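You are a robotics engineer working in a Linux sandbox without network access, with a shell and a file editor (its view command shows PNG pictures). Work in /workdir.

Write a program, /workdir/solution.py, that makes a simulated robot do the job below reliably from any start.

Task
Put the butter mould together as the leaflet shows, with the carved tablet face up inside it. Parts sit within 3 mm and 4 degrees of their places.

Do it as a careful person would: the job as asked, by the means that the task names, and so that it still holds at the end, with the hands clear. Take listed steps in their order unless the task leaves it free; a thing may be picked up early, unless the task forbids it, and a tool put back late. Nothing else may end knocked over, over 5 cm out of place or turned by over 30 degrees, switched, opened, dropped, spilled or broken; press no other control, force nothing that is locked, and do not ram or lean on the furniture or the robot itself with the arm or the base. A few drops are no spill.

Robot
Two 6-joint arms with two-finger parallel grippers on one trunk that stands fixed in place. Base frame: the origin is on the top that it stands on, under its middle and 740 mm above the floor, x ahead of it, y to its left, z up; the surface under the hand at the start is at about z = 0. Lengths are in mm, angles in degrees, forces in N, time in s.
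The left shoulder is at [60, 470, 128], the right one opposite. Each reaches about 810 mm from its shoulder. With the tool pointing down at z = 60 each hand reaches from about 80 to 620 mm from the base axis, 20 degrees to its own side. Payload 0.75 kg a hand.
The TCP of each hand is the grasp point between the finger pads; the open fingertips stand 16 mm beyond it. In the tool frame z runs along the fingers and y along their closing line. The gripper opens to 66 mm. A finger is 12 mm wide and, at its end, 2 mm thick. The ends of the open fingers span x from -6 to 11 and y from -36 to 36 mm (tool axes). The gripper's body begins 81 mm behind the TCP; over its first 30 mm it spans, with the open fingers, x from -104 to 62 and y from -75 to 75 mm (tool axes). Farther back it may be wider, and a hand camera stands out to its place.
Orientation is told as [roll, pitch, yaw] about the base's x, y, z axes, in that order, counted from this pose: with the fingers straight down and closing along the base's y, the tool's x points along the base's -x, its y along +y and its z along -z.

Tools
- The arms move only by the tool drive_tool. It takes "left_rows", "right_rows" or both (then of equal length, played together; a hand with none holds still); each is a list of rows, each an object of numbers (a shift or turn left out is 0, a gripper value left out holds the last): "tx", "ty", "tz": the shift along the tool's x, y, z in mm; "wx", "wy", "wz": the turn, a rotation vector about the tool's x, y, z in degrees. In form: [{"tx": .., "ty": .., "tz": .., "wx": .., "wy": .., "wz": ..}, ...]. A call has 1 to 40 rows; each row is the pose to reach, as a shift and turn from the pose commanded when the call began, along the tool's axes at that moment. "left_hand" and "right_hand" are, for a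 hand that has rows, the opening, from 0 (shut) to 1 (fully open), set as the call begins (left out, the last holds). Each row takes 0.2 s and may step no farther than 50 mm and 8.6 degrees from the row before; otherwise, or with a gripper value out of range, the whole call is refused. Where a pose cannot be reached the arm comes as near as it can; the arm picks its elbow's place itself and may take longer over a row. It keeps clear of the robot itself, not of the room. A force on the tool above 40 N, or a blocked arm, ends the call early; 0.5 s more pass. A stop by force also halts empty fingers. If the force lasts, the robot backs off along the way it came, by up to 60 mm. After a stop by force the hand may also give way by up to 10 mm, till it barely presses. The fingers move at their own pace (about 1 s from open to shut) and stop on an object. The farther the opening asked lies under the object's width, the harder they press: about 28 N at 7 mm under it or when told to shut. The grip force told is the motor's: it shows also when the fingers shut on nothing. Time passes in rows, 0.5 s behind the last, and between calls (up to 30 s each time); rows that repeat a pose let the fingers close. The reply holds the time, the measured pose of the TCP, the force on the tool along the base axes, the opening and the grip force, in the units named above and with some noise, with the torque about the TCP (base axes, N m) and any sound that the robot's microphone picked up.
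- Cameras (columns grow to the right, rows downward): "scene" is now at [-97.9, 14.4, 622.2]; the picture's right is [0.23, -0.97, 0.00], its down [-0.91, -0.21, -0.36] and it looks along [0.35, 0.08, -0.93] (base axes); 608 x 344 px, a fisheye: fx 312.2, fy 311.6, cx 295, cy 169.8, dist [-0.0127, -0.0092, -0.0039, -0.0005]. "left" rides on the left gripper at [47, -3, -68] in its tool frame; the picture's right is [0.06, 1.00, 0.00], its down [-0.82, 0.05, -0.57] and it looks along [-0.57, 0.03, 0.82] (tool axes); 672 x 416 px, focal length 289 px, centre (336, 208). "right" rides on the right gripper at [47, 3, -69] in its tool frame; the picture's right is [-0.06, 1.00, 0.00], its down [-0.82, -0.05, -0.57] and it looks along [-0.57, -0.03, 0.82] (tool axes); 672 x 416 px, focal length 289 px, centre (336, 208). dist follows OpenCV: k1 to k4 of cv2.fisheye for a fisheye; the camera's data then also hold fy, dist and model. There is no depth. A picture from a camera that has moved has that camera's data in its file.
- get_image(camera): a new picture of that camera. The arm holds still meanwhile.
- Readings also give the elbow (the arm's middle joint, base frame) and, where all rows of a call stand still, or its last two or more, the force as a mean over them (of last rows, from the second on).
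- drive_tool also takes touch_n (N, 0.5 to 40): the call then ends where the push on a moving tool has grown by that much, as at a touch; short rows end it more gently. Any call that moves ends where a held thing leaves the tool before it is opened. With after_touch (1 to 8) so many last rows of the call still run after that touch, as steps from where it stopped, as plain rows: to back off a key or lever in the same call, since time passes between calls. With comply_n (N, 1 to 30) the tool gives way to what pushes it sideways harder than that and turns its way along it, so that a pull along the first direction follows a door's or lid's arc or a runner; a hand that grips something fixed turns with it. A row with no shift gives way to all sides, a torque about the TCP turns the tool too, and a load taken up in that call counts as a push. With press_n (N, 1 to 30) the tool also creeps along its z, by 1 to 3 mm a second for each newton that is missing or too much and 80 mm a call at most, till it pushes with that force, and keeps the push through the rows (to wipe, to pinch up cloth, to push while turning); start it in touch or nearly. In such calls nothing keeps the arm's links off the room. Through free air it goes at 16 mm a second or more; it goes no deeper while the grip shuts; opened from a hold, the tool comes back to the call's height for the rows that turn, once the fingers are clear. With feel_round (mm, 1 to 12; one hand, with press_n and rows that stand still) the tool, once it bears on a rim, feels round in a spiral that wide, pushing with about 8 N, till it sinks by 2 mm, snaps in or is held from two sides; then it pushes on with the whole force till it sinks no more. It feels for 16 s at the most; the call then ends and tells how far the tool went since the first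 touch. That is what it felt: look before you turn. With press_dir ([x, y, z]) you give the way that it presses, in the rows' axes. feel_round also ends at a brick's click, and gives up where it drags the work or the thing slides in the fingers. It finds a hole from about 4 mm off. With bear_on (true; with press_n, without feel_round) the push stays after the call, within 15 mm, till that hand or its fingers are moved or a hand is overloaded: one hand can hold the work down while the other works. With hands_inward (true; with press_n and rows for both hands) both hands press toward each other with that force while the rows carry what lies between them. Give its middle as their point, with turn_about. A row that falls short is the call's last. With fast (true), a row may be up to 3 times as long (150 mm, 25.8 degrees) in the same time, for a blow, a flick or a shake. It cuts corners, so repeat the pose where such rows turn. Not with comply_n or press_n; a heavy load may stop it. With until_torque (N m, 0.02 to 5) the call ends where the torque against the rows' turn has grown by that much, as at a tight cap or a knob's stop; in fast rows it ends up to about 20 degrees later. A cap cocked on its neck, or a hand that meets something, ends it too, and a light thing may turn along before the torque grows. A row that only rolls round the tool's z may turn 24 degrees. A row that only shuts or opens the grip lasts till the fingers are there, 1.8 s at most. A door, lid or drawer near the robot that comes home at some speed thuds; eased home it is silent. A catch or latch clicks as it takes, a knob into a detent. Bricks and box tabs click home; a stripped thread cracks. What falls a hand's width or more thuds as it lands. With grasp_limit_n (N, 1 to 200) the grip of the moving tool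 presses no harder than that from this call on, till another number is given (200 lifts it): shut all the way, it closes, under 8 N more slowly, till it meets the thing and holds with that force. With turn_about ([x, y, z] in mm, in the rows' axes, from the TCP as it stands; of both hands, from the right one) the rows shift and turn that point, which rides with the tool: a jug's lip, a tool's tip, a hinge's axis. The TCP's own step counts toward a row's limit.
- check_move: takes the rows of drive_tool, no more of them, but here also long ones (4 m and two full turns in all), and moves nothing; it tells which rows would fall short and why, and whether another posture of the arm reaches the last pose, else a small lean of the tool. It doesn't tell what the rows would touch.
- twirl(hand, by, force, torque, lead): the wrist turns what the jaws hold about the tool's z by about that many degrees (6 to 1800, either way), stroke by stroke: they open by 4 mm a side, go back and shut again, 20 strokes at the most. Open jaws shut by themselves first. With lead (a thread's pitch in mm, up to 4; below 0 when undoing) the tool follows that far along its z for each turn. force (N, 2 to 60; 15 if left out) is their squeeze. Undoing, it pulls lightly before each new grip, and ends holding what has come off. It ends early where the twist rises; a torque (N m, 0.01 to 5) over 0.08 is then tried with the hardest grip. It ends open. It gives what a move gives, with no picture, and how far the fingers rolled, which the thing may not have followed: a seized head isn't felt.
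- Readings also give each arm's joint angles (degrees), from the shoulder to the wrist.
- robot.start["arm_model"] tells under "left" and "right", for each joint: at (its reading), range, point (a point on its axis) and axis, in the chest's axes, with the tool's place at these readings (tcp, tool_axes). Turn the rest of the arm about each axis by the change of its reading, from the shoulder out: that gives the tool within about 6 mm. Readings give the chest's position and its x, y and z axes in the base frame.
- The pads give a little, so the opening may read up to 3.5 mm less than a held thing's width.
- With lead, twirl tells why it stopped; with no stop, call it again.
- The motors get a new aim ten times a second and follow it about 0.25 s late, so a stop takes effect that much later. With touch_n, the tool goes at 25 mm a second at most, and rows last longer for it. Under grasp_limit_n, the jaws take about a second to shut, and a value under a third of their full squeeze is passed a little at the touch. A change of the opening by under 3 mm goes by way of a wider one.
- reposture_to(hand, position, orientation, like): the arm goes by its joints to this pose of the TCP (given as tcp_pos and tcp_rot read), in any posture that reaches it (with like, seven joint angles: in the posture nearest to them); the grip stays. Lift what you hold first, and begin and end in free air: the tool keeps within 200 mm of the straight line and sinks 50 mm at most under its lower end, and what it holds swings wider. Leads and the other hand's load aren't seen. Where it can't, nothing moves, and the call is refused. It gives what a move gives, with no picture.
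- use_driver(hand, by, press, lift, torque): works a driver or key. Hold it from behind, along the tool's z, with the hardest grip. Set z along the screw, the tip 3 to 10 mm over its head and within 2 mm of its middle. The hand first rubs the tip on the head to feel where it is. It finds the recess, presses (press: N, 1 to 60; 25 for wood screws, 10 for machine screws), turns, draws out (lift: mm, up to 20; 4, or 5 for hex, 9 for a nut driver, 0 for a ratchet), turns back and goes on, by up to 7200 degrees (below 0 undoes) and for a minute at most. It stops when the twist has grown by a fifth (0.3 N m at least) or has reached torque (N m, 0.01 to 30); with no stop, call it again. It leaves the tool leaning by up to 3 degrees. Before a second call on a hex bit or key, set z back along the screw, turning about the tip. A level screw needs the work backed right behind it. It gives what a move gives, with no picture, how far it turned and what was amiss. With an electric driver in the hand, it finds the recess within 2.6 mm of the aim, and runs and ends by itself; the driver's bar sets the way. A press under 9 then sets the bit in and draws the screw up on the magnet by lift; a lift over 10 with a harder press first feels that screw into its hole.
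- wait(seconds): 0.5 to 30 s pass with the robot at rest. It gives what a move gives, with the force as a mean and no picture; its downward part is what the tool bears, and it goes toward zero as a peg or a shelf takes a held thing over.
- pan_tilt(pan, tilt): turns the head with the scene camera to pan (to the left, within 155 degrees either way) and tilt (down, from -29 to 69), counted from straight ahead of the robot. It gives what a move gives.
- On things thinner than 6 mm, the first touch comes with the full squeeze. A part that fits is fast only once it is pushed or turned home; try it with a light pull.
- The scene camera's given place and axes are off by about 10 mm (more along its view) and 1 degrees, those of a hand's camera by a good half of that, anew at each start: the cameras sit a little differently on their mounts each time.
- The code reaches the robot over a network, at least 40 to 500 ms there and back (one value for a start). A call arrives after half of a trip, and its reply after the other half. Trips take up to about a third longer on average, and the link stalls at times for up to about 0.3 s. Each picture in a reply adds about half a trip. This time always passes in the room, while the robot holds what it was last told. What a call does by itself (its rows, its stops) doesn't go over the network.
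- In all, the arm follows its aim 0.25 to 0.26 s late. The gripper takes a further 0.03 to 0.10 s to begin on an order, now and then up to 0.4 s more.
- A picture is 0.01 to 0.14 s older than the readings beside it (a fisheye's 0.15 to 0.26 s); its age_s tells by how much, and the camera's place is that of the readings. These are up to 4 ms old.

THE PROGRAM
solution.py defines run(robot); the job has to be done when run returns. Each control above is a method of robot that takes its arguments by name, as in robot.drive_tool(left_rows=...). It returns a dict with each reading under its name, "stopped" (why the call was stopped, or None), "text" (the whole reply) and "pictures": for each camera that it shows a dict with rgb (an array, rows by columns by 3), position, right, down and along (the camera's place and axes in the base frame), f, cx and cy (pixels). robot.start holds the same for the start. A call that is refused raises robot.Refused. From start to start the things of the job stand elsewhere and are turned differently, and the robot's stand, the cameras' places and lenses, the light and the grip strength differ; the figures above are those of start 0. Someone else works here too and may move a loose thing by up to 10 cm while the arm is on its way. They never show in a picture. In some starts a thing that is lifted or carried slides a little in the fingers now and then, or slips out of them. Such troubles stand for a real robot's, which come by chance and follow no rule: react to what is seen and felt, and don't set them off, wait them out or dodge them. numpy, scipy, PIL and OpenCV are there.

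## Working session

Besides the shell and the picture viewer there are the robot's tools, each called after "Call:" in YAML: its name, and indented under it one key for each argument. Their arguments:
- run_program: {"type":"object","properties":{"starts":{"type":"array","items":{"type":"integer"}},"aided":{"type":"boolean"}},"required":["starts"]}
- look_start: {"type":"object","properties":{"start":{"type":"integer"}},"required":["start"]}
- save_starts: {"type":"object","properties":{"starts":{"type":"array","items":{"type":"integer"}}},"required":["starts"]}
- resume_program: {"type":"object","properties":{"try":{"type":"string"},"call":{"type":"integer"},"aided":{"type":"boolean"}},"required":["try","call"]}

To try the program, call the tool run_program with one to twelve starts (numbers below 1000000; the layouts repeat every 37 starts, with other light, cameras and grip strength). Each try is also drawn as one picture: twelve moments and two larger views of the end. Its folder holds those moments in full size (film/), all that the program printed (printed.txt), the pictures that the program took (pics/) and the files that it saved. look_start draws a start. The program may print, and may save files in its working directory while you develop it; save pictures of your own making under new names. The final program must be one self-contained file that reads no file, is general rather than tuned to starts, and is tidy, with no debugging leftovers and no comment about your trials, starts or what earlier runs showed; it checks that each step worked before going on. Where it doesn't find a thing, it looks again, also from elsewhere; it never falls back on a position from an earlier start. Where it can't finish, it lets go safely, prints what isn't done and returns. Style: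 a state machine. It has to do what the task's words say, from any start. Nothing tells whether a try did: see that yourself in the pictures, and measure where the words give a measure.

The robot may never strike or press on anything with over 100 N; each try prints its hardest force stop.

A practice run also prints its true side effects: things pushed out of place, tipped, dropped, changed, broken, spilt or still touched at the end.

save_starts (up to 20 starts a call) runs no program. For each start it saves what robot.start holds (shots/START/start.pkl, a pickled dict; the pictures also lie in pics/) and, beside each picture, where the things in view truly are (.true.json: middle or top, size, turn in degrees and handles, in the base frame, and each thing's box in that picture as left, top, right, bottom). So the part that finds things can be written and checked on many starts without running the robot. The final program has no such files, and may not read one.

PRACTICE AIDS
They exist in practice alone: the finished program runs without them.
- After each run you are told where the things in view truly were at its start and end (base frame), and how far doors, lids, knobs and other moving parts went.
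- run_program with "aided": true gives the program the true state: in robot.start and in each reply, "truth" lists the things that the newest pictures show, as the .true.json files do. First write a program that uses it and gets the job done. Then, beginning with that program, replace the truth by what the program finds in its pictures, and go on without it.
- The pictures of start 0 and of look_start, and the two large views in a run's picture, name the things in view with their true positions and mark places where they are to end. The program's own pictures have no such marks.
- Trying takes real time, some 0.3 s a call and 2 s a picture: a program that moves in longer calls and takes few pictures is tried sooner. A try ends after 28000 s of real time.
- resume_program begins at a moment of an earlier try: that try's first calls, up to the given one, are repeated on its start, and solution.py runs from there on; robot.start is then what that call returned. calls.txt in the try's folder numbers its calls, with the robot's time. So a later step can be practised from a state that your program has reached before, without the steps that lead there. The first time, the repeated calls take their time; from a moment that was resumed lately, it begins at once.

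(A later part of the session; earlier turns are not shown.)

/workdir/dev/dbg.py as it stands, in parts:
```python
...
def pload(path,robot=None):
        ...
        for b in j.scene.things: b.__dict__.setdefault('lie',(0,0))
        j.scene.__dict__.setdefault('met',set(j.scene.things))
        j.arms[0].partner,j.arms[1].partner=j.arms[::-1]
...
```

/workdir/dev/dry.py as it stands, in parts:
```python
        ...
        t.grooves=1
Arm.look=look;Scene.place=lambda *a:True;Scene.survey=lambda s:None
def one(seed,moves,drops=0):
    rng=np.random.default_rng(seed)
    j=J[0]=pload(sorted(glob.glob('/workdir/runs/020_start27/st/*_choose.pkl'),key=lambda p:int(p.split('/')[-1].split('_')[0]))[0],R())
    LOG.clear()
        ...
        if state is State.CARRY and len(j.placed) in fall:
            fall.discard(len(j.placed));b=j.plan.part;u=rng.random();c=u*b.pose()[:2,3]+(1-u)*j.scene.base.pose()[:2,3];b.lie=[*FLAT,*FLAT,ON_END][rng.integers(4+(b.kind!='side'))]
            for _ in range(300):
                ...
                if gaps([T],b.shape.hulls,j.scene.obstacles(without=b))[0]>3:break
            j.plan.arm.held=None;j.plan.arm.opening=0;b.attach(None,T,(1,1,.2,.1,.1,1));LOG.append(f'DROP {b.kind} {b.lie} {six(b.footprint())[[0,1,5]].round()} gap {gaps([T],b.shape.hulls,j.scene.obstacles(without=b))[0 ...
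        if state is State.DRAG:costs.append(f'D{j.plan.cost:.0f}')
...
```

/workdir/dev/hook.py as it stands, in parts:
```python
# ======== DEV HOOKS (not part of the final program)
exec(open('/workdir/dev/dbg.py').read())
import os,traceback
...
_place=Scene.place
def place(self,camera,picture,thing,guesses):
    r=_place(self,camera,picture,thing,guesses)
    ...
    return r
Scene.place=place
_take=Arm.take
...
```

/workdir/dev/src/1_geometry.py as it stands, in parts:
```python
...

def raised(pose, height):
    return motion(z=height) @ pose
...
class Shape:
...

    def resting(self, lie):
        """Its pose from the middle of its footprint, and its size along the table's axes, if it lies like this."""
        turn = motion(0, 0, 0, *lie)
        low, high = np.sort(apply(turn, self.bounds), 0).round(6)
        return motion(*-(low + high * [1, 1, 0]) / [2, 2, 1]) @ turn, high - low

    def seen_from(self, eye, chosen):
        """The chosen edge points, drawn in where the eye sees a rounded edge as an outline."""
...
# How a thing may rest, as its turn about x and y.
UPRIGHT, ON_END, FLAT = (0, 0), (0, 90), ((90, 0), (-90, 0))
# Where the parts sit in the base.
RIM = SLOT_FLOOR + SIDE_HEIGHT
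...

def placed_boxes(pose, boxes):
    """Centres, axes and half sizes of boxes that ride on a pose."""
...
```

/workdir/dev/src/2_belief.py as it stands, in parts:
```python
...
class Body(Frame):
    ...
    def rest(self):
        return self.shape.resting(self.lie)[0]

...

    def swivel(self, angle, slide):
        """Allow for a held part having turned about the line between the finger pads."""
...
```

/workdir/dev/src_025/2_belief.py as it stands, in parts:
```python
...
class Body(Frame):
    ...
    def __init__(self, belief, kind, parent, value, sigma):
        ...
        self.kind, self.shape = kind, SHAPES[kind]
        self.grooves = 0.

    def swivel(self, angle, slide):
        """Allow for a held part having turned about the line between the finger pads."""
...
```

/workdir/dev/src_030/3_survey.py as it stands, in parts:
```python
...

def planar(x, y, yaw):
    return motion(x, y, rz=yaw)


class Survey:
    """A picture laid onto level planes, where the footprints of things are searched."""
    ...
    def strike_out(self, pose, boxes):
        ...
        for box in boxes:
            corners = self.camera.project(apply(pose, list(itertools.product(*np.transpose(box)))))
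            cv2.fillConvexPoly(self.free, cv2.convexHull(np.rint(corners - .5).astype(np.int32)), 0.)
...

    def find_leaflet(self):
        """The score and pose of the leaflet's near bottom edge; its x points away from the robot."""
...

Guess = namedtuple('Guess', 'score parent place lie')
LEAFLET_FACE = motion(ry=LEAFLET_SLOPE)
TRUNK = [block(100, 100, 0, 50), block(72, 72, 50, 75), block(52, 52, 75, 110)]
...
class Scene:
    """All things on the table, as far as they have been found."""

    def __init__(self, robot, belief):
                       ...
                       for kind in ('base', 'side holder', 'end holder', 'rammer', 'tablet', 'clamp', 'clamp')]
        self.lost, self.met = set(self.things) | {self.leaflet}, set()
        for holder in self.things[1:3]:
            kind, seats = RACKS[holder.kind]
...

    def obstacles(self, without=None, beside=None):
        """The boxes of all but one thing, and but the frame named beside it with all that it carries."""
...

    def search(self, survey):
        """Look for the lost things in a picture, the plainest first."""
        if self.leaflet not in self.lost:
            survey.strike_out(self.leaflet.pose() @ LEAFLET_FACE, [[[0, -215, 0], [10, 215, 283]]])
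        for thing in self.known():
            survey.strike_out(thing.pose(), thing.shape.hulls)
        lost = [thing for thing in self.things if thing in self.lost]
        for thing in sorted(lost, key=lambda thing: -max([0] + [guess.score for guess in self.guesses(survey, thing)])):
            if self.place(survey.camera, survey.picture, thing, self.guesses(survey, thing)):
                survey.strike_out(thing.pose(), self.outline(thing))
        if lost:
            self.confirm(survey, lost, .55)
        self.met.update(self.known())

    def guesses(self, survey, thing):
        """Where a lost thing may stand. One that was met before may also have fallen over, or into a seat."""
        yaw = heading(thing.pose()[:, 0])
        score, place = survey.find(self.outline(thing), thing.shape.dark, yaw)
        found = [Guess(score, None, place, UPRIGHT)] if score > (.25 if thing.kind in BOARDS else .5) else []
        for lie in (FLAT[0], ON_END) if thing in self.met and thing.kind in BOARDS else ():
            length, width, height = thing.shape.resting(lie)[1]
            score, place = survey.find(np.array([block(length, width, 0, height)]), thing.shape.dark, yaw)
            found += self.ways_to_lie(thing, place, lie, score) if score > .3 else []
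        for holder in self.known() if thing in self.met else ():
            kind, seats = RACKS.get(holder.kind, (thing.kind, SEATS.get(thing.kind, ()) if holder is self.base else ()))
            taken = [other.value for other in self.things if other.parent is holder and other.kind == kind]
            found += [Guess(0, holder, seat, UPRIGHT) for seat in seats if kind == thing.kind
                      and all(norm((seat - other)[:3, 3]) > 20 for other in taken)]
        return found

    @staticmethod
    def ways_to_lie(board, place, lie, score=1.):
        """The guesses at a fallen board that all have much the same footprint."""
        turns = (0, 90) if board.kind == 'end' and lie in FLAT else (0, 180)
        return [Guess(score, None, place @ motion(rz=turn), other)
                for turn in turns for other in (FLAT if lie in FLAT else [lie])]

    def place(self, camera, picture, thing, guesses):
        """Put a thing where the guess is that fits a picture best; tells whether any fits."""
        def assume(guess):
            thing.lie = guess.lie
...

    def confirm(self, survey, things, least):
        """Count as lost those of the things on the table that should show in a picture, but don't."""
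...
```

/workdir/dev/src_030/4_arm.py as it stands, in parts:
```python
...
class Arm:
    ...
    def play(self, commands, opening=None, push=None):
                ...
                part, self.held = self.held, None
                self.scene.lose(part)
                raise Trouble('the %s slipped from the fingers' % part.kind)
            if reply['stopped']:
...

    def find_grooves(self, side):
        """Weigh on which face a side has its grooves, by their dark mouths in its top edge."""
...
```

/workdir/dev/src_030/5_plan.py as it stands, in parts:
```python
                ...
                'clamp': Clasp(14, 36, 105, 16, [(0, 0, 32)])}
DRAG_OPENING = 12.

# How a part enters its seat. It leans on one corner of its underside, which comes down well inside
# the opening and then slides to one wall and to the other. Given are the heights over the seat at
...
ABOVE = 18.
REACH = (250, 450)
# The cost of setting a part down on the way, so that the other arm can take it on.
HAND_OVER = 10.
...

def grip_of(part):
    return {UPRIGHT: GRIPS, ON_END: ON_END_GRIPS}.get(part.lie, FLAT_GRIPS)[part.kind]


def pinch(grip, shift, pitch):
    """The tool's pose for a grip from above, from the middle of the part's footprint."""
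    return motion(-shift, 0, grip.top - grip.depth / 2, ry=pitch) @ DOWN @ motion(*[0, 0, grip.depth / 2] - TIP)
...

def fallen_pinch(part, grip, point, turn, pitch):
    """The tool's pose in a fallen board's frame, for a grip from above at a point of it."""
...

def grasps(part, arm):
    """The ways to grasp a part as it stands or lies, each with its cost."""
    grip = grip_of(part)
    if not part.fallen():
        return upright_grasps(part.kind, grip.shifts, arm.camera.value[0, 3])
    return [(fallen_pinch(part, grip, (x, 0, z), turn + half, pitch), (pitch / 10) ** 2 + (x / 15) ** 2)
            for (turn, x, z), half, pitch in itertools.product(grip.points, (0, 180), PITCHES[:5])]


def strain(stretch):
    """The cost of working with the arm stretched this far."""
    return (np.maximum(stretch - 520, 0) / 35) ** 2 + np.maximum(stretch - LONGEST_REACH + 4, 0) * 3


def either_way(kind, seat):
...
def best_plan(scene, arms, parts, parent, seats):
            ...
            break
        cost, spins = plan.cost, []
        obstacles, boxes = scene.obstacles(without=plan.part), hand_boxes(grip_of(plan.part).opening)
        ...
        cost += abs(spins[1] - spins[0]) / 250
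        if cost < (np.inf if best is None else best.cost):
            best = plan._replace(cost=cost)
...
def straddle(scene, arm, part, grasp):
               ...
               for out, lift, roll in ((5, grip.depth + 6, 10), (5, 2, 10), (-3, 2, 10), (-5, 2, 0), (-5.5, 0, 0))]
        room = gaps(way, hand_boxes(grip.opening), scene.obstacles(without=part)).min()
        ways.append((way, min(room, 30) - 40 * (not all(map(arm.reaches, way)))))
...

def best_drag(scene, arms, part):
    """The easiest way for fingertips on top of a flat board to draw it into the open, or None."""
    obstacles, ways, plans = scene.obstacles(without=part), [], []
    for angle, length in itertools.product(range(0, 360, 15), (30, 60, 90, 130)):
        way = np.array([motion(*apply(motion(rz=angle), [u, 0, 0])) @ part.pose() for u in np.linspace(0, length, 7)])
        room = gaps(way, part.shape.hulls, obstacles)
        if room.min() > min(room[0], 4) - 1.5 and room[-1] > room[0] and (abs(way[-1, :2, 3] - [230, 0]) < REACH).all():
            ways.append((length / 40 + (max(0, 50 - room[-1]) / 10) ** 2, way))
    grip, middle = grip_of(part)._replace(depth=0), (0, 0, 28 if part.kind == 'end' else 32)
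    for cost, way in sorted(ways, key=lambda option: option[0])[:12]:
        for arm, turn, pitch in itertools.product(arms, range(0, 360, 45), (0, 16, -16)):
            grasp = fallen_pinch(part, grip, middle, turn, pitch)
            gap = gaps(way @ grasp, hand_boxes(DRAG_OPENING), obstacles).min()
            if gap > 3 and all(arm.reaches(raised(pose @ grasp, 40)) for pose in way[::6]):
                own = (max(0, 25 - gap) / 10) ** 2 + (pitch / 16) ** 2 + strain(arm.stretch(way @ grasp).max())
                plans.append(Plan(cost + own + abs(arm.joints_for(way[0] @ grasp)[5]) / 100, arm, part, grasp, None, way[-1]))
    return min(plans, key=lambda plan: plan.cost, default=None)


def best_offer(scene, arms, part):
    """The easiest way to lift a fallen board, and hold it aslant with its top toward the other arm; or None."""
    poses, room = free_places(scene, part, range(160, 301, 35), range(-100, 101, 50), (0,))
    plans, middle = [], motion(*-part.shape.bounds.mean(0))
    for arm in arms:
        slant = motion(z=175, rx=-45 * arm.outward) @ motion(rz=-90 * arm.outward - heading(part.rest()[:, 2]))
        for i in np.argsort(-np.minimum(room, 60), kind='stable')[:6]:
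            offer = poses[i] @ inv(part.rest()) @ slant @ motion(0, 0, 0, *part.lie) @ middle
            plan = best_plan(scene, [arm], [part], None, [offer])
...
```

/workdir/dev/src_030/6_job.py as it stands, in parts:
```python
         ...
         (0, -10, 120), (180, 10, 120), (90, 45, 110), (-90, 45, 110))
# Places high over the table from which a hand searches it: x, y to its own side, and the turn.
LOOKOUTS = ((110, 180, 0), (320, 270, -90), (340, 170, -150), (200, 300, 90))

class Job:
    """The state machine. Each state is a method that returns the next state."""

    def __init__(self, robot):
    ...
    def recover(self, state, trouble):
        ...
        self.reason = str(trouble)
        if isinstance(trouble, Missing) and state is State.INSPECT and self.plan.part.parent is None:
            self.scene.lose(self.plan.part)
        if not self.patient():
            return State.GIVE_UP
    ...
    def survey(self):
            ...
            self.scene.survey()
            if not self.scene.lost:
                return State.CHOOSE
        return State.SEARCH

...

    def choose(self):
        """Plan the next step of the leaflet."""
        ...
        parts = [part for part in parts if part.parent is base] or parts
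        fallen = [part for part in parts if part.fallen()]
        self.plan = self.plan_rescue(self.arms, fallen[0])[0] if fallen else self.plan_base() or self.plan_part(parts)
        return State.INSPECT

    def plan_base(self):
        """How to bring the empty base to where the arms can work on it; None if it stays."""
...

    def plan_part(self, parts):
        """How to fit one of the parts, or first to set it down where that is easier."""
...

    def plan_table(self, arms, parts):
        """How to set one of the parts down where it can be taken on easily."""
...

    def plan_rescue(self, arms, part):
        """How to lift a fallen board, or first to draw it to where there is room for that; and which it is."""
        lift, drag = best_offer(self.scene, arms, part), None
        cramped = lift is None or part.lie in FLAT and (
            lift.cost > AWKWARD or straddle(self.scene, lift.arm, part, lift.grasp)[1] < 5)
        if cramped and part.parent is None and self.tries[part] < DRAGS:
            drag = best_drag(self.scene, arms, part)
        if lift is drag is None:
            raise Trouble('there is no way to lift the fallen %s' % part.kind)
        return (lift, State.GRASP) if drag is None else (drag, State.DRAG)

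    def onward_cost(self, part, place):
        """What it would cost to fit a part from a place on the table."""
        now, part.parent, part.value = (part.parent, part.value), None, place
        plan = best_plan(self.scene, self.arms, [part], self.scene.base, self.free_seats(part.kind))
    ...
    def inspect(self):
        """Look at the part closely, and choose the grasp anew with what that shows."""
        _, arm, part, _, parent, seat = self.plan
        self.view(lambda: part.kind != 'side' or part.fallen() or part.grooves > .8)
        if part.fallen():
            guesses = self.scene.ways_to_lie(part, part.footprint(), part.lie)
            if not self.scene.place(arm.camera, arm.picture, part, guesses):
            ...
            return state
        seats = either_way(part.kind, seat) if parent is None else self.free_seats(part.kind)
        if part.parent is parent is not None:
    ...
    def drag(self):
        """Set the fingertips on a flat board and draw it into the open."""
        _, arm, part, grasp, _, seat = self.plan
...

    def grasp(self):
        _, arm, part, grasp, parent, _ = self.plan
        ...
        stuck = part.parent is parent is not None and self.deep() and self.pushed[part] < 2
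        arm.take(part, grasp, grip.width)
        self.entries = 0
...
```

```bash
cd /workdir; cp -r dev/src dev/src_031pre; cat > dev/e1.py <<'EOF'
exec(open('/workdir/dev/ed.py').read())
RL='/workdir/dev/src/3_survey_relief.py'
# geometry
sub(G,'def raised(pose, height):',None,'''def planar(x, y, yaw):
    return motion(x, y, rz=yaw)


def raised(pose, height):''')
sub(G,'def placed_boxes(',None,'''def corners_of(box):
    return np.array(list(itertools.product(*np.transpose(box))))


def placed_boxes(''')
sub(G,"UPRIGHT, ON_END, FLAT = ","# Where the parts sit","UPRIGHT, UPSIDE_DOWN, ON_END, FLAT = (0, 0), (180, 0), ((0, 90), (0, -90)), ((90, 0), (-90, 0))\n")
sub(G,"    def resting(self, lie):","    def seen_from",'''    def resting(self, lie):
        """Its pose from the middle of its footprint if it lies like this."""
        turn = motion(0, 0, 0, *lie)
        low, high = np.sort(apply(turn, self.bounds), 0)
        return motion(*-(low + high * [1, 1, 0]) / [2, 2, 1]) @ turn

''')
# belief
sub(B,"        return self.shape.resting(self.lie)[0]",None,"        return self.shape.resting(self.lie)")
sub(B,"    def swivel(self",None,'''    def lay(self, pose):
        """Take it to be near this pose: resting on the table if it all but does, or else on other things."""
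        self.lie = max((UPRIGHT, UPSIDE_DOWN) + ON_END + FLAT, key=lambda lie: motion(0, 0, 0, *lie)[2] @ pose[2])
        foot = pose @ inv(self.rest())
        resting = planar(*foot[:2, 3], heading(foot[:, 0])) @ self.rest()
        if norm(apply(pose - resting, corners_of(self.shape.bounds)), axis=1).max() < 8:
            self.attach(None, resting, ON_TABLE, inv(self.rest()))
        else:
            self.attach(None, pose, (3, 3, 3, 4, 4, 4), motion(*self.shape.bounds.mean(0)))

    def swivel(self''')
# survey
sub(S,'def planar(x, y, yaw):','class Survey','')
sub(S,"apply(pose, list(itertools.product(*np.transpose(box))))",None,"apply(pose, corners_of(box))")
sub(S,"    def find_leaflet(self):",None,'''    def spots(self):
        """Where wood shows that hasn't been struck out, the largest patch first."""
        wood = cv2.erode(self.layer('wood', 15), np.ones((3, 3))) > .5
        _, _, stats, centres = cv2.connectedComponentsWithStats(wood.astype(np.uint8))
        largest = 1 + np.argsort(-stats[1:, cv2.CC_STAT_AREA])[:2]
        return list(centres[largest, ::-1] * GRID + [GRID_X[0], GRID_Y[0]])

    def find_leaflet(self):''')
sub(S,"Guess = namedtuple('Guess', 'score parent place lie')\n",None,"")
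sub(S,"        self.lost, self.met = set(self.things) | {self.leaflet}, set()\n",None,"        self.lost, self.strays, self.spots = set(self.things) | {self.leaflet}, set(), []\n")
sub(S,'    """All things on the table, as far as they have been found."""',None,'''    """All things on the table, as far as they have been found. Strays are parts that may lie any way up."""''')
sub(S,"    def obstacles(self",None,'''    def missed(self):
        return [thing.kind for thing in self.things if thing not in self.known() and thing.kind not in RACKS]

    def obstacles(self''')
s=open(S).read();i=s.index("    def search(self, survey):");j=s.index("    def confirm(self")
open(S,'w').write(s[:i]+'''    def search(self, survey):
        """Look for the lost things that should be standing on the table, the plainest first."""
        def guess(thing):
            return survey.find(self.outline(thing), thing.shape.dark, heading(thing.pose()[:, 0]))

        if self.leaflet not in self.lost:
            survey.strike_out(self.leaflet.pose() @ LEAFLET_FACE, [[[0, -215, 0], [10, 215, 283]]])
        for thing in self.known():
            survey.strike_out(thing.pose(), thing.shape.hulls)
        lost = [thing for thing in self.things if thing in self.lost - self.strays]
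        for thing in sorted(lost, key=lambda thing: -guess(thing)[0]):
            score, pose = guess(thing)
            if score > (.25 if thing.kind in BOARDS else .5) \\
                    and self.place(survey.camera, survey.picture, thing, [pose], .5):
                survey.strike_out(thing.pose(), self.outline(thing))
        if lost:
            self.confirm(survey, lost, .55)
        self.spots = survey.spots()

    def alike(self, thing, pose):
        """The poses above the table at which a thing fills much the same room as at this one."""
        middle = motion(*self.outline(thing)[0].mean(0))
        turns = itertools.product((0, 90) if thing.kind == 'end' else (0,), (0, 180), (0, 180))
        poses = [pose @ middle @ motion(ry=ry) @ motion(rx=rx) @ motion(rz=rz) @ inv(middle) for ry, rx, rz in turns]
        return [pose for pose in poses if apply(pose, corners_of(thing.shape.hulls[-1]))[:, 2].min() > -7
                and (pose[2, 2] >= 0 or thing.kind in ('side', 'clamp', 'tablet', 'rammer'))]

    def place(self, camera, picture, thing, poses, least):
        """Put a thing at that of the poses which fits a picture best; tells whether any fits."""
        def assume(pose):
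            thing.lay(pose)
            camera.tie(thing, 8 if thing is self.base and len(group) > 1 else 3)

        def merit(pose):
            assume(pose)
            sight = pooled(match(camera, picture, self.known(), group, group, spacing=2, least=0), thing)
            self.belief.restore(before)
            return sight.share * (sight.count >= 20)

        group, before = [body for body in self.things if body.rides_on(thing)], self.belief.snapshot()
        self.lost.discard(thing)
        merits = [merit(pose) for pose in poses]
        if max(merits, default=0) > least:
            assume(poses[np.argmax(merits)])
        else:
            self.lose(thing)
        return thing not in self.lost

    def lose(self, thing, stray=False):
        """Keep no more of a thing's pose than a hint where to look for it."""
        thing.attach(None, thing.pose(), ON_TABLE)
        thing.lie, thing.grooves = UPRIGHT, 0.
        self.lost.add(thing)
        if stray:
            self.strays.add(thing)

'''+s[j:])
# arm
sub(A,"                self.scene.lose(part)\n",None,"                self.scene.lose(part, stray=True)\n")
# plan
sub(P,"def grip_of(part):","def pinch",'''def grip_of(part):
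    grips = FLAT_GRIPS if part.lie in FLAT else ON_END_GRIPS if part.lie in ON_END else GRIPS
    return grips.get(part.kind, GRIPS[part.kind])


''')
sub(P,"def fallen_pinch(","def strain",'''def grasps(part, arm):
    """The ways to grasp a part as it stands or lies that keep the fingers off the table, each with its cost."""
    grip, rest, found = grip_of(part), part.rest(), []
    if not part.fallen():
        found = upright_grasps(part.kind, grip.shifts, arm.camera.value[0, 3])
    elif isinstance(grip, Clasp):
        found = [(inv(rest) @ planar(*apply(rest, (x, 0, z))[:2], turn + half) @ pinch(grip, 0, pitch),
                  (pitch / 10) ** 2 + (x / 15) ** 2)
                 for (turn, x, z), half, pitch in itertools.product(grip.points, (0, 180), PITCHES[:5])]
    tips = [TIP + [0, sign * grip.opening / 2, 0] for sign in BOTH]
    return [(grasp, cost) for grasp, cost in found if apply(part.pose() @ grasp, tips)[:, 2].min() > 0]


''')
sub(P,"        cost, spins = plan.cost, []","        if cost < (np.inf if best",'''        cost, spins = plan.cost, [plan.arm.joints_for(plan.part.pose() @ plan.grasp)[5]]
        obstacles, boxes = scene.obstacles(without=plan.part), hand_boxes(grip_of(plan.part).opening)
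        stops = [(plan.part.pose(), plan.part.parent), (origin @ plan.seat, parent)]
        for place, holder in stops[plan.part is plan.arm.held:]:
            pose, near = place @ plan.grasp, scene.obstacles(without=plan.part, beside=holder)
            poses = [raised(pose, 3), raised(pose, 25)]
            gap = min(gaps(poses, boxes, near).min(), gaps(poses, HAND_BOXES, obstacles).min())
            spins.append(plan.arm.joints_for(pose)[5])
            cost += (max(0, 25 - gap) / 10) ** 2 + (max(0, abs(spins[-1]) - 145) / 8) ** 2
            if gap < 2 or not plan.arm.reaches(pose):
                cost = np.inf
        cost += abs(spins[-1] - spins[0]) / 250
''')
sub(P,"        room = gaps(way, hand_boxes(grip.opening), scene.obstacles(without=part)).min()",None,
      "        room = gaps(raised(way, 5), hand_boxes(grip.opening), scene.obstacles(without=part)).min()")
sub(P,"def best_drag(","def best_offer",'''def best_drag(scene, arms, part):
    """The easiest way for fingertips on top of a part to draw it into the open, or to pull it over; or None."""
    obstacles, pose, ways, plans = scene.obstacles(without=part), part.pose(), [], []
    for angle, length in itertools.product(range(0, 360, 15), (30, 60, 90, 130)):
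        step = apply(motion(rz=angle), [1, 0, 0])
        way = np.array([motion(*step * u) @ pose for u in np.linspace(0, length, 7)])
        room = gaps(way, part.shape.hulls, obstacles)
        if room.min() > min(room[0], 4) - 1.5 and room[-1] > min(room[0], 50) \\
                and (part.lie in FLAT or abs(step @ pose[:3, 1]) > .6) \\
                and (abs(way[-1, :2, 3] - WORKPLACE.mean(0)) < np.ptp(WORKPLACE, axis=0) / 2).all():
            ways.append((length / 40 + (max(0, 50 - room[-1]) / 10) ** 2, way))
    middle = apply(pose, scene.outline(part)[0].mean(0))
    top = middle[2] + 100 * (1 - first_hits([part], middle + [0, 0, 100], middle[None])[0])
    grip = grip_of(part)._replace(top=top, depth=0)
    for cost, way in sorted(ways, key=lambda option: option[0])[:12]:
        for arm, turn, pitch in itertools.product(arms, range(0, 360, 45), (0, 16, -16)):
            grasp = inv(pose) @ planar(*middle[:2], heading(part.footprint()[:, 0]) + turn) @ pinch(grip, 0, pitch)
            poses = way @ grasp
            gap = gaps(poses, hand_boxes(DRAG_OPENING), obstacles).min()
            if gap > 3 and all(map(arm.reaches, raised(poses[::6], 40))):
                own = (max(0, 25 - gap) / 10) ** 2 + (pitch / 16) ** 2 + strain(arm.stretch(poses).max())
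                own += abs(arm.joints_for(poses[0])[5]) / 100 + 5 * abs(poses[0, :3, 1] @ pose[:3, 1])
                plans.append(Plan(cost + own, arm, part, grasp, None, way[-1]))
    return min(plans, key=lambda plan: plan.cost, default=None)


''')
sub(P,"DRAG_OPENING = 12.\n",None,"DRAG_OPENING = 12.\nWORKPLACE = np.array([[-20, -450], [480, 450]])\n")
sub(P,"REACH = (250, 450)\n",None,"")
open(P,'a').write('''

def lookouts(scene, arms, spot):
    """Ways to take three pictures of a spot on the table, as an arm with its poses: the best from each side."""
    options, marks = [], corners_of(block(50, 50, 5, 30, *spot))
    for turn, arm in itertools.product(range(0, 360, 45), arms):
        poses = [planar(*spot, turn) @ motion(x - 80, y, 160) @ DOWN for x, y in ((0, 28), (-28, 0), (0, 0))]
        if all(map(arm.reaches, poses)) and arm.clearance(poses, FULL_OPENING).min() > 25:
            hidden = np.isfinite(first_hits(scene.known(), (poses[-1] @ arm.camera.value)[:3, 3], marks)).mean()
            cost = 10 * hidden + strain(arm.stretch(poses[-1])) + (arm.joints_for(poses[-1])[5] / 100) ** 2
            options.append((cost, turn, arm, poses))
    chosen = {}
    for _, turn, arm, poses in sorted(options, key=lambda option: option[0]):
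        if all(abs(wrap(turn - other)) > 50 for other in chosen):
            chosen[turn] = arm, poses
    return list(chosen.values())
''')
# job
sub(J,"# Places high over the table from which","\n\nclass Job","""# How often the hand cameras look for a lost thing, and where if nothing else hints at a place.
LOOKS = 10
SPOTS = [np.array((x, y)) for x in (330., 130.) for y in (0, 260, -260)]
""")
sub(J,"        if isinstance(trouble, Missing) and state is State.INSPECT","        if not self.patient():",'''        part = self.plan and self.plan.part
        if isinstance(trouble, Missing) and state is State.INSPECT:
            self.tries['missing', part] += 1
            stray = part is not self.scene.base and (part in self.scene.strays or self.tries['missing', part] > 2)
            if stray or part.parent is None:
                self.scene.lose(part, stray)
''')
sub(J,"            if not self.scene.lost:\n                return State.CHOOSE\n","    def choose(self):",'''            if self.scene.lost <= self.scene.strays:
                break
        return State.SEARCH if self.scene.missed() else State.CHOOSE

    def search(self):
        """Look for lost things with the hand cameras. The job can go on without those that it doesn't need."""
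        for thing in self.scene.things:
            if thing in self.scene.lost and self.scene.missed():
                self.look_for(thing)
        if self.scene.missed():
            self.tries[len(self.placed)] += 3
            raise Trouble('not found: ' + ', '.join(self.scene.missed()))
        return State.CHOOSE

    def look_for(self, thing):
        """Look where a thing was last, where the head camera saw wood, and elsewhere; each time from another side."""
        last, box = thing.pose()[:2, 3], self.scene.outline(thing)[0]
        spots = [last, *self.scene.spots, last, *SPOTS]
        for _ in range(LOOKS):
            spot = spots.pop(0) if spots else last
            options = lookouts(self.scene, [arm for arm in self.arms if arm.held is None], spot)
            if not options:
                continue
            arm, poses = options[self.tries['looks', thing] % len(options)]
            self.make_way(arm)
            pose = Relief(arm.camera, arm.scan(poses)).locate(box, self.scene.obstacles())
            if pose is not None and norm(apply(pose, box.mean(0))[:2] - spot) > 60:
                spots.insert(0, apply(pose, box.mean(0))[:2])
            elif pose is not None and self.identify(arm, thing, pose):
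                return
            else:
                self.tries['looks', thing] += 1

    def identify(self, arm, thing, pose):
        """Decide by the arm's last picture which way round a thing lies that is about at this pose."""
        if not self.scene.place(arm.camera, arm.picture, thing, self.scene.alike(thing, pose), .7):
            return False
        arm.look(thing)
        base = self.scene.base
        within = inv(base.pose()) @ thing.pose()
        if any(distance(seat, within) < 15 for seat in self.free_seats(thing.kind)):
            thing.attach(base, within, (1.5, 1, 1.5, 2, 2, 1))
        return True

    def make_way(self, arm):
        """Take the other hand away from where this one is to work."""
        if arm.partner.held is None:
            arm.partner.park()

''')
sub(J,"        fallen = [part for part in parts if part.fallen()]","    def plan_base",'''        strays = [part for part in self.scene.strays if part.kind == kind or part.fallen()]
        if strays:
            self.plan, _ = self.plan_rescue(self.arms, strays[0])
        else:
            self.plan = self.plan_base() or self.plan_part(parts)
        self.make_way(self.plan.arm)
        return State.INSPECT

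''')
sub(J,"    def plan_rescue(self","    def onward_cost",'''    def plan_rescue(self, arms, part):
        """How to lift a stray part, or first to draw it to where there is room for that; and which it is."""
        lift = drag = None
        with suppress(Trouble):
            lift = best_offer(self.scene, arms, part) if part.fallen() else self.plan_part(arms, [part])
        cramped = lift is None or part.lie in FLAT and (
            lift.cost > AWKWARD or straddle(self.scene, lift.arm, part, lift.grasp)[1] < 5)
        if cramped and part.parent is None and self.tries['drags', part] < DRAGS:
            drag = best_drag(self.scene, arms, part)
        if lift is drag is None:
            raise Trouble('there is no way to lift the %s' % part.kind)
        return (lift, State.GRASP) if drag is None else (drag, State.DRAG)

''')
sub(J,"self.plan_base() or self.plan_part(parts)",None,"self.plan_base() or self.plan_part(self.arms, parts)")
sub(J,"    def plan_part(self, parts):","    def plan_table",'''    def plan_part(self, arms, parts):
        """How to fit one of the parts, or first to set it down where that is easier."""
        base, seats = self.scene.base, self.free_seats(parts[0].kind)
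        if parts[0].parent is base:
            parts, seats = parts[:1], [min(seats, key=lambda seat: distance(seat, parts[0].value))]
        plan = best_plan(self.scene, arms, parts, base, seats)
        if plan is None:
            return self.plan_table(arms, parts)
        if plan.cost > AWKWARD and plan.part not in self.handed_over and plan.part.parent is not base:
            with suppress(Trouble):
                return min(plan, self.plan_table(arms, [plan.part]), key=lambda plan: plan.cost)
        return plan

''')
sub(J,"        if part.fallen():\n            guesses =","        seats = either_way(part.kind, seat) if parent is None",'''        if part in self.scene.strays:
            grooves = part.grooves
            if not self.identify(arm, part, part.pose()):
                raise Trouble('it is not clear how the %s lies' % part.kind)
            self.plan, state = self.plan_rescue([arm], part)
            return state
''')
sub(J,"            grooves = part.grooves\n",None,"")
sub(J,'        """Set the fingertips on a flat board','    def grasp(self)','''        """Set the fingertips on a part that can't be grasped, and draw it into the open."""
        _, arm, part, grasp, _, seat = self.plan
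        self.tries['drags', part] += 1
        self.hover(arm, part, grasp, grip_of(part)._replace(opening=DRAG_OPENING, depth=0), part.pose()[2, :3])
        arm.slide(raised(part.pose() @ grasp, 3), 2.)
        arm.press([arm.pose()] * 15, 3)
        arm.press(arm.through([arm.pose(), seat @ inv(part.pose()) @ arm.pose()], 3.5, 1), 3)
        part.value = seat
        self.scene.lose(part, stray=True)
        arm.rise(50)
        return State.SURVEY

''')
sub(J,"        arm.take(part, grasp, grip.width)\n        self.entries = 0",None,"        arm.take(part, grasp, grip.width)\n        self.scene.strays.discard(part)\n        self.entries = 0")
sub(A,"    def find_grooves(self",None,'''    def scan(self, poses):
        """Look from each of some poses that lie close together; gives the camera's poses with the pictures."""
        self.travel(poses[0], margin=45, opening=FULL_OPENING)
        views = []
        for pose in poses:
            self.slide(pose, 7.)
            self.look()
            views.append((self.camera.pose(), self.picture))
        return views

    def find_grooves(self''')
EOF
python3 dev/e1.py; grep -n "fallen_pinch\|\.met\b\|ways_to_lie\|Guess\|ON_END\|resting(" dev/src/*.py dev/hook.py dev/*.py | grep -v "^dev/clean\|^dev/e1\|solution_025" | cut -c1-170
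```

```text
dev/src/1_geometry.py:136:    def resting(self, lie):
dev/src/1_geometry.py:194:UPRIGHT, UPSIDE_DOWN, ON_END, FLAT = (0, 0), (180, 0), ((0, 90), (0, -90)), ((90, 0), (-90, 0))
dev/src/2_belief.py:99:        return self.shape.resting(self.lie)
dev/src/2_belief.py:106:        self.lie = max((UPRIGHT, UPSIDE_DOWN) + ON_END + FLAT, key=lambda lie: motion(0, 0, 0, *lie)[2] @ pose[2])
dev/src/2_belief.py:297:    """Guesses at the whitened errors, spread over the directions that move the edges most."""
dev/src/5_plan.py:22:ON_END_GRIPS = {'side': Clasp(14, 40, 184, 20, [(0, 0, 32)]),
dev/src/5_plan.py:58:    grips = FLAT_GRIPS if part.lie in FLAT else ON_END_GRIPS if part.lie in ON_END else GRIPS
dev/hook.py:103:    if thing in self.met: dlog('  PLACE',thing.kind,len(guesses),r,six(thing.footprint()).round(),thing.lie,thing.parent and thing.parent.kind)
dev/dry.py:67:            fall.discard(len(j.placed));b=j.plan.part;u=rng.random();c=u*b.pose()[:2,3]+(1-u)*j.scene.base.pose()[:2,3];b.lie=[*FLAT,*FLAT,ON_END][rng.integ
dev/hook.py:103:    if thing in self.met: dlog('  PLACE',thing.kind,len(guesses),r,six(thing.footprint()).round(),thing.lie,thing.parent and thing.parent.kind)
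```

```bash
cd /workdir; cat > dev/e2.py <<'EOF'
exec(open('/workdir/dev/ed.py').read())
sub(S,"    def alike(self","    def place(self",'''    def alike(self, thing, pose):
        """The poses above the table at which a thing fills much the same room as at this one.

        Only the edges of a side or a clamp tell its top from its bottom; other things count as right side up if they can.
        """
        middle = motion(*self.outline(thing)[0].mean(0))
        corners = np.concatenate([corners_of(box) for box in thing.shape.hulls])
        turns = itertools.product((0, 90) if thing.kind == 'end' else (0,), (0, 180), (0, 180))
        poses = [pose @ middle @ motion(ry=ry) @ motion(rx=rx) @ motion(rz=rz) @ inv(middle) for ry, rx, rz in turns]
        lowest = np.array([apply(pose, corners)[:, 2].min() for pose in poses])
        poses = list(itertools.compress(poses, lowest > min(lowest.max(), 0) - 4))
        return poses if thing.kind in ('side', 'clamp') else [pose for pose in poses if pose[2, 2] >= 0] or poses

''')
sub(S,"        thing.lie, thing.grooves = UPRIGHT, 0.\n        self.lost.add",None,"        self.lost.add")
sub(B,"        foot = pose @ inv(self.rest())\n",None,"        self.grooves = 0.\n        foot = pose @ inv(self.rest())\n")
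sub(B,"axis=1).max() < 8:",None,"axis=1).max() < 6:")
sub(J,"""        strays = [part for part in self.scene.strays if part.kind == kind or part.fallen()]""",None,"""        strays = [part for part in parts if part in self.scene.strays]""")
sub(J,"        self.make_way(self.plan.arm)\n",None,"")
sub(J,"            self.make_way(arm)\n",None,"            arm.partner.park()\n")
sub(J,"    def make_way(self","    def choose(self","")
sub(J,"                self.look_for(thing)\n",None,"                self.look_for(thing)\n        for arm in self.arms:\n            arm.park()\n")
sub(J,"        base, seats = self.scene.base, self.free_seats(parts[0].kind)","        if plan is None:\n            return self.plan_table","""        base = self.scene.base
        plan = best_plan(self.scene, arms, parts, base, self.free_seats(parts[0].kind))
""")
sub(J,"        _, arm, part, _, parent, seat = self.plan\n        self.view(lambda: part.kind != 'side'","        seats = either_way(part.kind, seat) if parent is None",'''        _, arm, part, _, _, _ = self.plan
        if part in self.scene.strays:
            self.view(lambda: True)
            if not self.identify(arm, part, part.pose()):
                raise Trouble('it is not clear how the %s lies' % part.kind)
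            self.plan, state = self.plan_rescue([arm], part)
            if state is State.DRAG or part.fallen():
                return state
        self.view(lambda: part.kind != 'side' or part.grooves > .8)
        _, _, _, _, parent, seat = self.plan
''')
# dev
sub(H,"def place(self,camera,picture,thing,guesses):","Scene.place=place",'''def place(self,camera,picture,thing,poses,least):
    DEV['merits']=[];r=_place(self,camera,picture,thing,poses,least)
    if camera.fisheye is None:
        c=apply(thing.pose(),thing.shape.bounds.mean(0));tr=[t for t in DEV['truth'] or [] if NAMES[t['name']]==thing.kind]
        t=min(tr,key=lambda t:norm(c-t['centre'])) if tr else None
        dlog('  PLACE',thing.kind,r,'merits',np.round(DEV['merits'],2),'centre',c.round(),'up',thing.pose()[2,:3].round(2),thing.lie,'true',t and (t['centre'],t['tilt']))
    return r
_pooled=pooled
def pooled(s,t):
    r=_pooled(s,t);DEV.setdefault('merits',[]).append(r.share);return r
_locate=Relief.locate
def locate(self,box,obstacles):
    t=time.process_time();T=_locate(self,box,obstacles);dlog('  LOCATE',len(self.points),None if T is None else (apply(T,box.mean(0)).round(),T[2,:3].round(2)),f'{time.process_time()-t:.1f}s')
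    c=DEV['rgb']//2;px=np.clip(self.camera.project(self.points).astype(int),0,[671,415])
    if len(px):c[px[:,1],px[:,0]]=cv2.applyColorMap(np.clip((self.points[:,2:]+10)*2.5,0,255).astype(np.uint8),cv2.COLORMAP_TURBO)[:,0,::-1]
    if T is not None:
        q=self.camera.project(apply(T,corners_of(box))).astype(int)
        for i,j in itertools.combinations(range(8),2):
            if i^j in(1,2,4):cv2.line(c,tuple(map(int,q[i])),tuple(map(int,q[j])),(255,255,255),1)
    cv2.imwrite(f'ov/{DEV["n"]:03d}_relief.jpg',c[...,::-1]);return T
Relief.locate=locate
''')
sub('/workdir/dev/x2.py',"range(1,7),2))",None,"range(0,8),3))")
sub('/workdir/dev/x2.py'," and self.held.kind in BOARDS:",None," and self.held.kind!='base':")
sub('/workdir/dev/dbg.py',"j.scene.__dict__.setdefault('met',set(j.scene.things))",None,"j.scene.__dict__.setdefault('strays',set());j.scene.__dict__.setdefault('spots',[])")
sub('/workdir/dev/dry.py',"[*FLAT,*FLAT,ON_END][rng.integers(4+(b.kind!='side'))]",None,"[*FLAT,*FLAT,UPRIGHT,*ON_END][rng.integers(5+2*(b.kind!='side'))];j.scene.strays.add(b)")
sub('/workdir/dev/dry.py',"b.attach(None,T,(1,1,.2,.1,.1,1));",None,"b.attach(None,T,(1,1,.2,.1,.1,1));j.plan.arm.set_fingers(0);")
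sub('/workdir/dev/dry.py',"Scene.survey=lambda s:None",None,"""Scene.survey=lambda s:None
def look_for(self,thing):
    o=lookouts(self.scene,self.arms,thing.pose()[:2,3]);LOG.append(f'lookouts {len(o)}');arm,poses=o[0];arm.partner.park();arm.scan(poses);self.scene.lost.discard(thing)
Job.look_for=look_for""")
sub('/workdir/dev/dry.py',"state=State.RETREAT;continue",None,"j.scene.lost.add(b);state=State.RETREAT;continue")
EOF
python3 dev/e2.py; dev/build.sh dev/x2.py; (OMP_NUM_THREADS=1 timeout 500 python3 dev/dry.py 0 8 0 2 > /tmp/d1.txt 2>&1 &  OMP_NUM_THREADS=1 timeout 500 python3 dev/dry.py 8 16 0 2 > /tmp/d2.txt 2>&1; wait); cat /tmp/d1.txt /tmp/d2.txt | cut -c1-420
```

```text
2425 solution.py
0 OK bT0 t1 s2 s2 sT1 s4 e0 e1 c1 c1 c1 r3 | DROP side (90, 0) [ 14. 256. -81.] gap 31; lookouts 3; DROP clamp (0, 0) [ 124. -116. -143.] gap 8; lookouts 2
1 OK bT0 t1 s2 s2 D12 sT1 s2 e0 e1 c1 c2 r2 | DROP side (-90, 0) [234. 128. 152.] gap 6; lookouts 3 x2
2 OK bT0 t5 s2 s2 e0 eT0 e0 e1 eT1 e1 c2 c3 r3 | DROP end (0, -90) [405. 197. 156.] gap 12; lookouts 4; DROP end (-90, 0) [181. -38. -27.] gap 16; lookouts 3
3 OK bT2 t2 s2 sT1 s2 s2 e0 e3 c2 c3 r4 | DROP side (-90, 0) [123.  70. 144.] gap 14; lookouts 3; few seat end 40
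4 OK t1 s2 s3 e1 e0 e2 eT1 e1 c1 c5 r3 | DROP end (0, 0) [373. 181. 155.] gap 14; lookouts 3; DROP end (0, 90) [ 446.  298. -141.] gap 11; lookouts 2; few seat end 40
5 OK t2 s2 sT2 s2 s2 e0 e1 c1 c3 D5 cT3 c4 r1 | DROP side (90, 0) [ 97. 118.  92.] gap 3; lookouts 2; DROP clamp (90, 0) [ 271.  -92. -169.] gap 8; lookouts 3 x2
6 OK t1 s2 s2 e0 eT0 e0 e4 c1 c5 cT7 c1 r5 | DROP end (90, 0) [317. 190. -77.] gap 34; lookouts 4; DROP clamp (0, 0) [ 272. -133.  -97.] gap 13; lookouts 3
7 OK t1 s2 s2 sT2 sT2 s5 e1 e2 c1 c1 r1 | DROP side (0, 0) [275. 170. -71.] gap 11; lookouts 3 x2; DROP side (90, 0) [ 66. 151. -71.] gap 16; few seat end 40
8 OK bT0 t1 s2 s3 e1 e2 e2 c1 c3 cT3 c1 r1 | DROP end (0, 0) [351. 103. 172.] gap 47; lookouts 3 x2; few seat end 40; DROP clamp (-90, 0) [ 373. -101.  110.] gap 22
9 OK bT0 t1 s2 s2 e0 e3 eT0 e2 c1 cT1 c4 c4 r1 | DROP end (0, -90) [353. 221.   2.] gap 28; lookouts 3 x2; DROP clamp (0, -90) [ 336. -421.  114.] gap 64
10 OK bT0 t1 s2 s2 e0 e0 D2 eT1 e4 c1 c1 c2 r3 | DROP end (90, 0) [253. 142. 160.] gap 20; lookouts 4; lookouts 3 x2; DROP clamp (0, 0) [152. -88. 126.] gap 4
11 OK bT0 t1 s2 sT2 s3 s3 e1 eT1 e1 e3 c1 c1 r1 | DROP side (90, 0) [-79. 209. 137.] gap 29; lookouts 2; DROP end (90, 0) [372.  37. -55.] gap 23; lookouts 1
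12 OK bT0 t2 s2 s2 e1 eT2 e1 e1 D3 e1 c1 c3 r0 | DROP end (0, -90) [235. 123. -37.] gap 22; lookouts 3 x2; DROP end (0, 0) [ 251.  -49. -138.] gap 6; lookouts 2
13 FAIL bT0 t1 s2 sT1 s2 D2 sT1 | DROP side (-90, 0) [ 77. 194. -61.] gap 25; lookouts 3 x2; TROUBLE carry there is no clear way for the right arm; DROP side (-90, 0) [ 222. -133.  169.] gap 8; lookouts 4; TOUCH carry side -16; TOUCH release side -7; TOUCH check side -12; TROUBLE choose no arm can bring the side on x6
14 OK bT0 t1 s2 s2 e0 eT1 e0 e1 eT4 e1 c1 cT1 c1 r3 | DROP end (90, 0) [ 408.  290. -154.] gap 8; lookouts 2; DROP end (0, 90) [154.  -6. -95.] gap 15; lookouts 3
15 FAIL bT0 t1 s2 s2 e0 | DROP end (0, -90) [ 218.   99. -160.] gap 13; lookouts 3; TROUBLE choose there is no way to lift the end x7
```

```bash
cd /workdir; cat > dev/t.py <<'EOF'
import sys;sys.argv=['x']
__name__='t';exec(open('/workdir/dev/dry.py').read())
_rec=Job.recover
class Stop(Exception):pass
def rec(self,state,t):
    print('TROUBLE',state,t);p=self.plan
    print(p.arm.side,p.part.kind,'part',six(p.part.pose()).round(),p.part.lie,'tool',p.arm.chart(p.arm.pose()).round(),'seat',six(p.seat).round(),p.parent,'held',p.arm.held)
    for b in self.scene.things:print(' ',b.kind,six(b.pose()).round())
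    print(six(self.scene.leaflet.pose()).round());pdump(self,'/tmp/j.pkl');raise Stop
Job.recover=rec
for s in (15,13):
  try:one(s,0,2)
  except Stop:
    j=J[0];p=j.plan
    if s==13:
        a=p.arm;g=j.tool_for(ABOVE);print('goal',a.chart(g).round(),a.clearance([a.pose(),g],a.opening),a.joints_for(a.pose()),a.joints_for(g),a.partner.pose()[:3,3])
    else:
        part=list(j.scene.strays)[0]
        for a in j.arms:
            for g,c in grasps(part,a):
                P=part.pose()@g;print(a.side,round(c,1),a.reaches(P),gaps([P],hand_boxes(36),j.scene.obstacles(without=part)),end=';')
        print(best_drag(j.scene,j.arms,part))
EOF
OMP_NUM_THREADS=1 python3 dev/t.py
```

```text
TROUBLE State.CHOOSE there is no way to lift the end
left end part [ 192.   89.   30. -116.  -20. -116.] (0, -90) tool [296. 580. 253.  -0.   0.   0.] seat [54.  0. 27.  0.  0. 90.] <t.Body object at 0x7f53685c1010> held None
  base [214.  12.   0.   0.   0.  15.]
  side holder [ 221.  240.    0.    0.    0. -119.]
  end holder [370. 217.   0.   0.   0. -96.]
  rammer [ 430. -294.    0.    0.    0.    6.]
  tablet [214.  12.  21.   0.   0.  15.]
  clamp [ 252. -166.    0.    0.    0.  -14.]
  clamp [ 272. -488.    0.    0.    0.   32.]
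  side [223. -21.  19.   0.   0.  15.]
  side [ 205.   45.   19.    0.    0. -165.]
  end [375. 265.   6.   0.   0.  84.]
  end [ 192.   89.   30. -116.  -20. -116.]
[475.  70.   0.   0.   0.  -1.]
left 0.0 True [-3.];left 0.6 True [-4.];left 0.6 True [-3.];left 2.6 True [-4.];left 2.6 True [-3.];left 0.0 True [-3.];left 0.6 True [-2.];left 0.6 True [-3.];left 2.6 True [-2.];left 2.6 True [-3.];right 0.0 False [-3.];right 0.6 True [-4.];right 0.6 False [-3.];right 2.6 True [-4.];right 2.6 False [-3.];right 0.0 False [-3.];right 0.6 False [-2.];right 0.6 True [-3.];right 2.6 False [-2.];right 2.6 True [-3.];None
TROUBLE State.CARRY there is no clear way for the right arm
right side part [ 300.  123.  152.    0.   69. -166.] (0, 0) tool [248.  86. 189.  45.  -0.   0.] seat [-60. -80.   0.   0.  -0. 180.] None held <t.Body object at 0x7f53685a4aa0>
  base [214.  -0.   0.   0.   0. 165.]
  side holder [200. 249.   0.   0.   0. -76.]
  end holder [ 479.  195.    0.    0.    0. -105.]
  rammer [ 298. -351.    0.    0.    0.  -50.]
  tablet [214.  -0.  21.   0.   0. -15.]
  clamp [  92. -131.    0.    0.    0.  131.]
  clamp [ 413. -308.    0.    0.    0.  101.]
  side [ 300.  123.  152.    0.   69. -166.]
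  side [227. 256.   6.   0.   0. -76.]
  end [ 491.  241.    6.    0.    0. -105.]
  end [467. 149.   6.   0.   0.  75.]
[ 493. -138.    0.    0.    0.    2.]
goal [-112.  -80.   70.    0.    0.    0.] [85.  9.] [66. 20. 81. 27. 40. 51.] [114.  19.  96.   0.  66. 114.] [296. 580. 253.]
```

```bash
cd /workdir; cat > dev/t.py <<'EOF'
import sys;sys.argv=['x']
__name__='t';exec(open('/workdir/dev/dry.py').read())
_f=Arm.follow
def ff(s,poses,shake=False,opening=None,push=None):
    j=J[0];ob=j.scene.obstacles(without=j.plan and j.plan.part);g=gaps(poses,hand_boxes(s.opening),ob)
    if g.min()<-1:
        P=poses[int(np.argmin(g))];k=np.argmin([gaps([P],hand_boxes(s.opening),tuple(o[i:i+1] for o in ob))[0] for i in range(len(ob[0]))])
        print(j.state,s.side,g.round(),s.chart(P).round(),ob[0][k].round(),ob[2][k],'seat',six(j.plan.seat).round(),'cost',j.plan.cost,'tool at seat',s.chart(j.plan.seat@j.plan.grasp).round())
    _f(s,poses,shake,opening,push)
Arm.follow=ff
one(13,0,2)
EOF
OMP_NUM_THREADS=1 python3 dev/t.py
```

```text
carry left [124. 125. 101.  97.  86.  64.  59.  53.  50.  46.  41.  36.  23.   9.  -4. -16. -16. -14.  -5.   4.   9.] [-93.  80. 189.   0.  -8.   0.] [-94.   0. 332.] [ 21.  21. 250.] seat [-40.  80.   0.   0.   0.   0.] cost 5.208616956070553 tool at seat [-93.  80.  52.   0.  -8.   0.]
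release left [ 9.  9.  6.  4.  2. -0. -2. -5. -7.] [-93.  80. 123.   0.  -8.  -0.] [-94.   0. 332.] [ 21.  21. 250.] seat [-40.  80.   0.   0.   0.   0.] cost 5.208616956070553 tool at seat [-93.  80.  52.   0.  -8.   0.]
check left [-12.  22.  60.  98. 111. 102. 117.  98.  60.  46.  11.] [-93.  80. 138.  -0.  -8.  -0.] [-94.   0. 332.] [ 21.  21. 250.] seat [-40.  80.   0.   0.   0.   0.] cost 5.208616956070553 tool at seat [-93.  80.  52.   0.  -8.   0.]
13 FAIL bT0 t1 s2 sT1 s2 D2 sT1 | DROP side (-90, 0) [ 77. 194. -61.] gap 25; lookouts 3 x2; TROUBLE carry there is no clear way for the right arm; DROP side (-90, 0) [ 222. -133.  169.] gap 8; lookouts 4; TOUCH carry side -16; TOUCH release side -7; TOUCH check side -12; TROUBLE choose no arm can bring the side on x6
```

```bash
cd /workdir; python3 - <<'EOF'
exec(open('/workdir/dev/ed.py').read())
sub(P,"poses = [raised(pose, 3), raised(pose, 25)]",None,"poses = [raised(pose, height) for height in (3, 25, 110)]")
EOF
dev/build.sh dev/x2.py; OMP_NUM_THREADS=1 python3 dev/dry.py 13 14 0 2 | cut -c1-400; cp -r dev/src dev/src_031
```

```text
2425 solution.py
13 OK bT0 t1 s2 sT1 s2 s4 sT1 s4 e0 e4 c1 c1 r2 | DROP side (-90, 0) [ 77. 194. -61.] gap 25; lookouts 3 x2; DROP side (-90, 0) [334. 112.  10.] gap 4
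```

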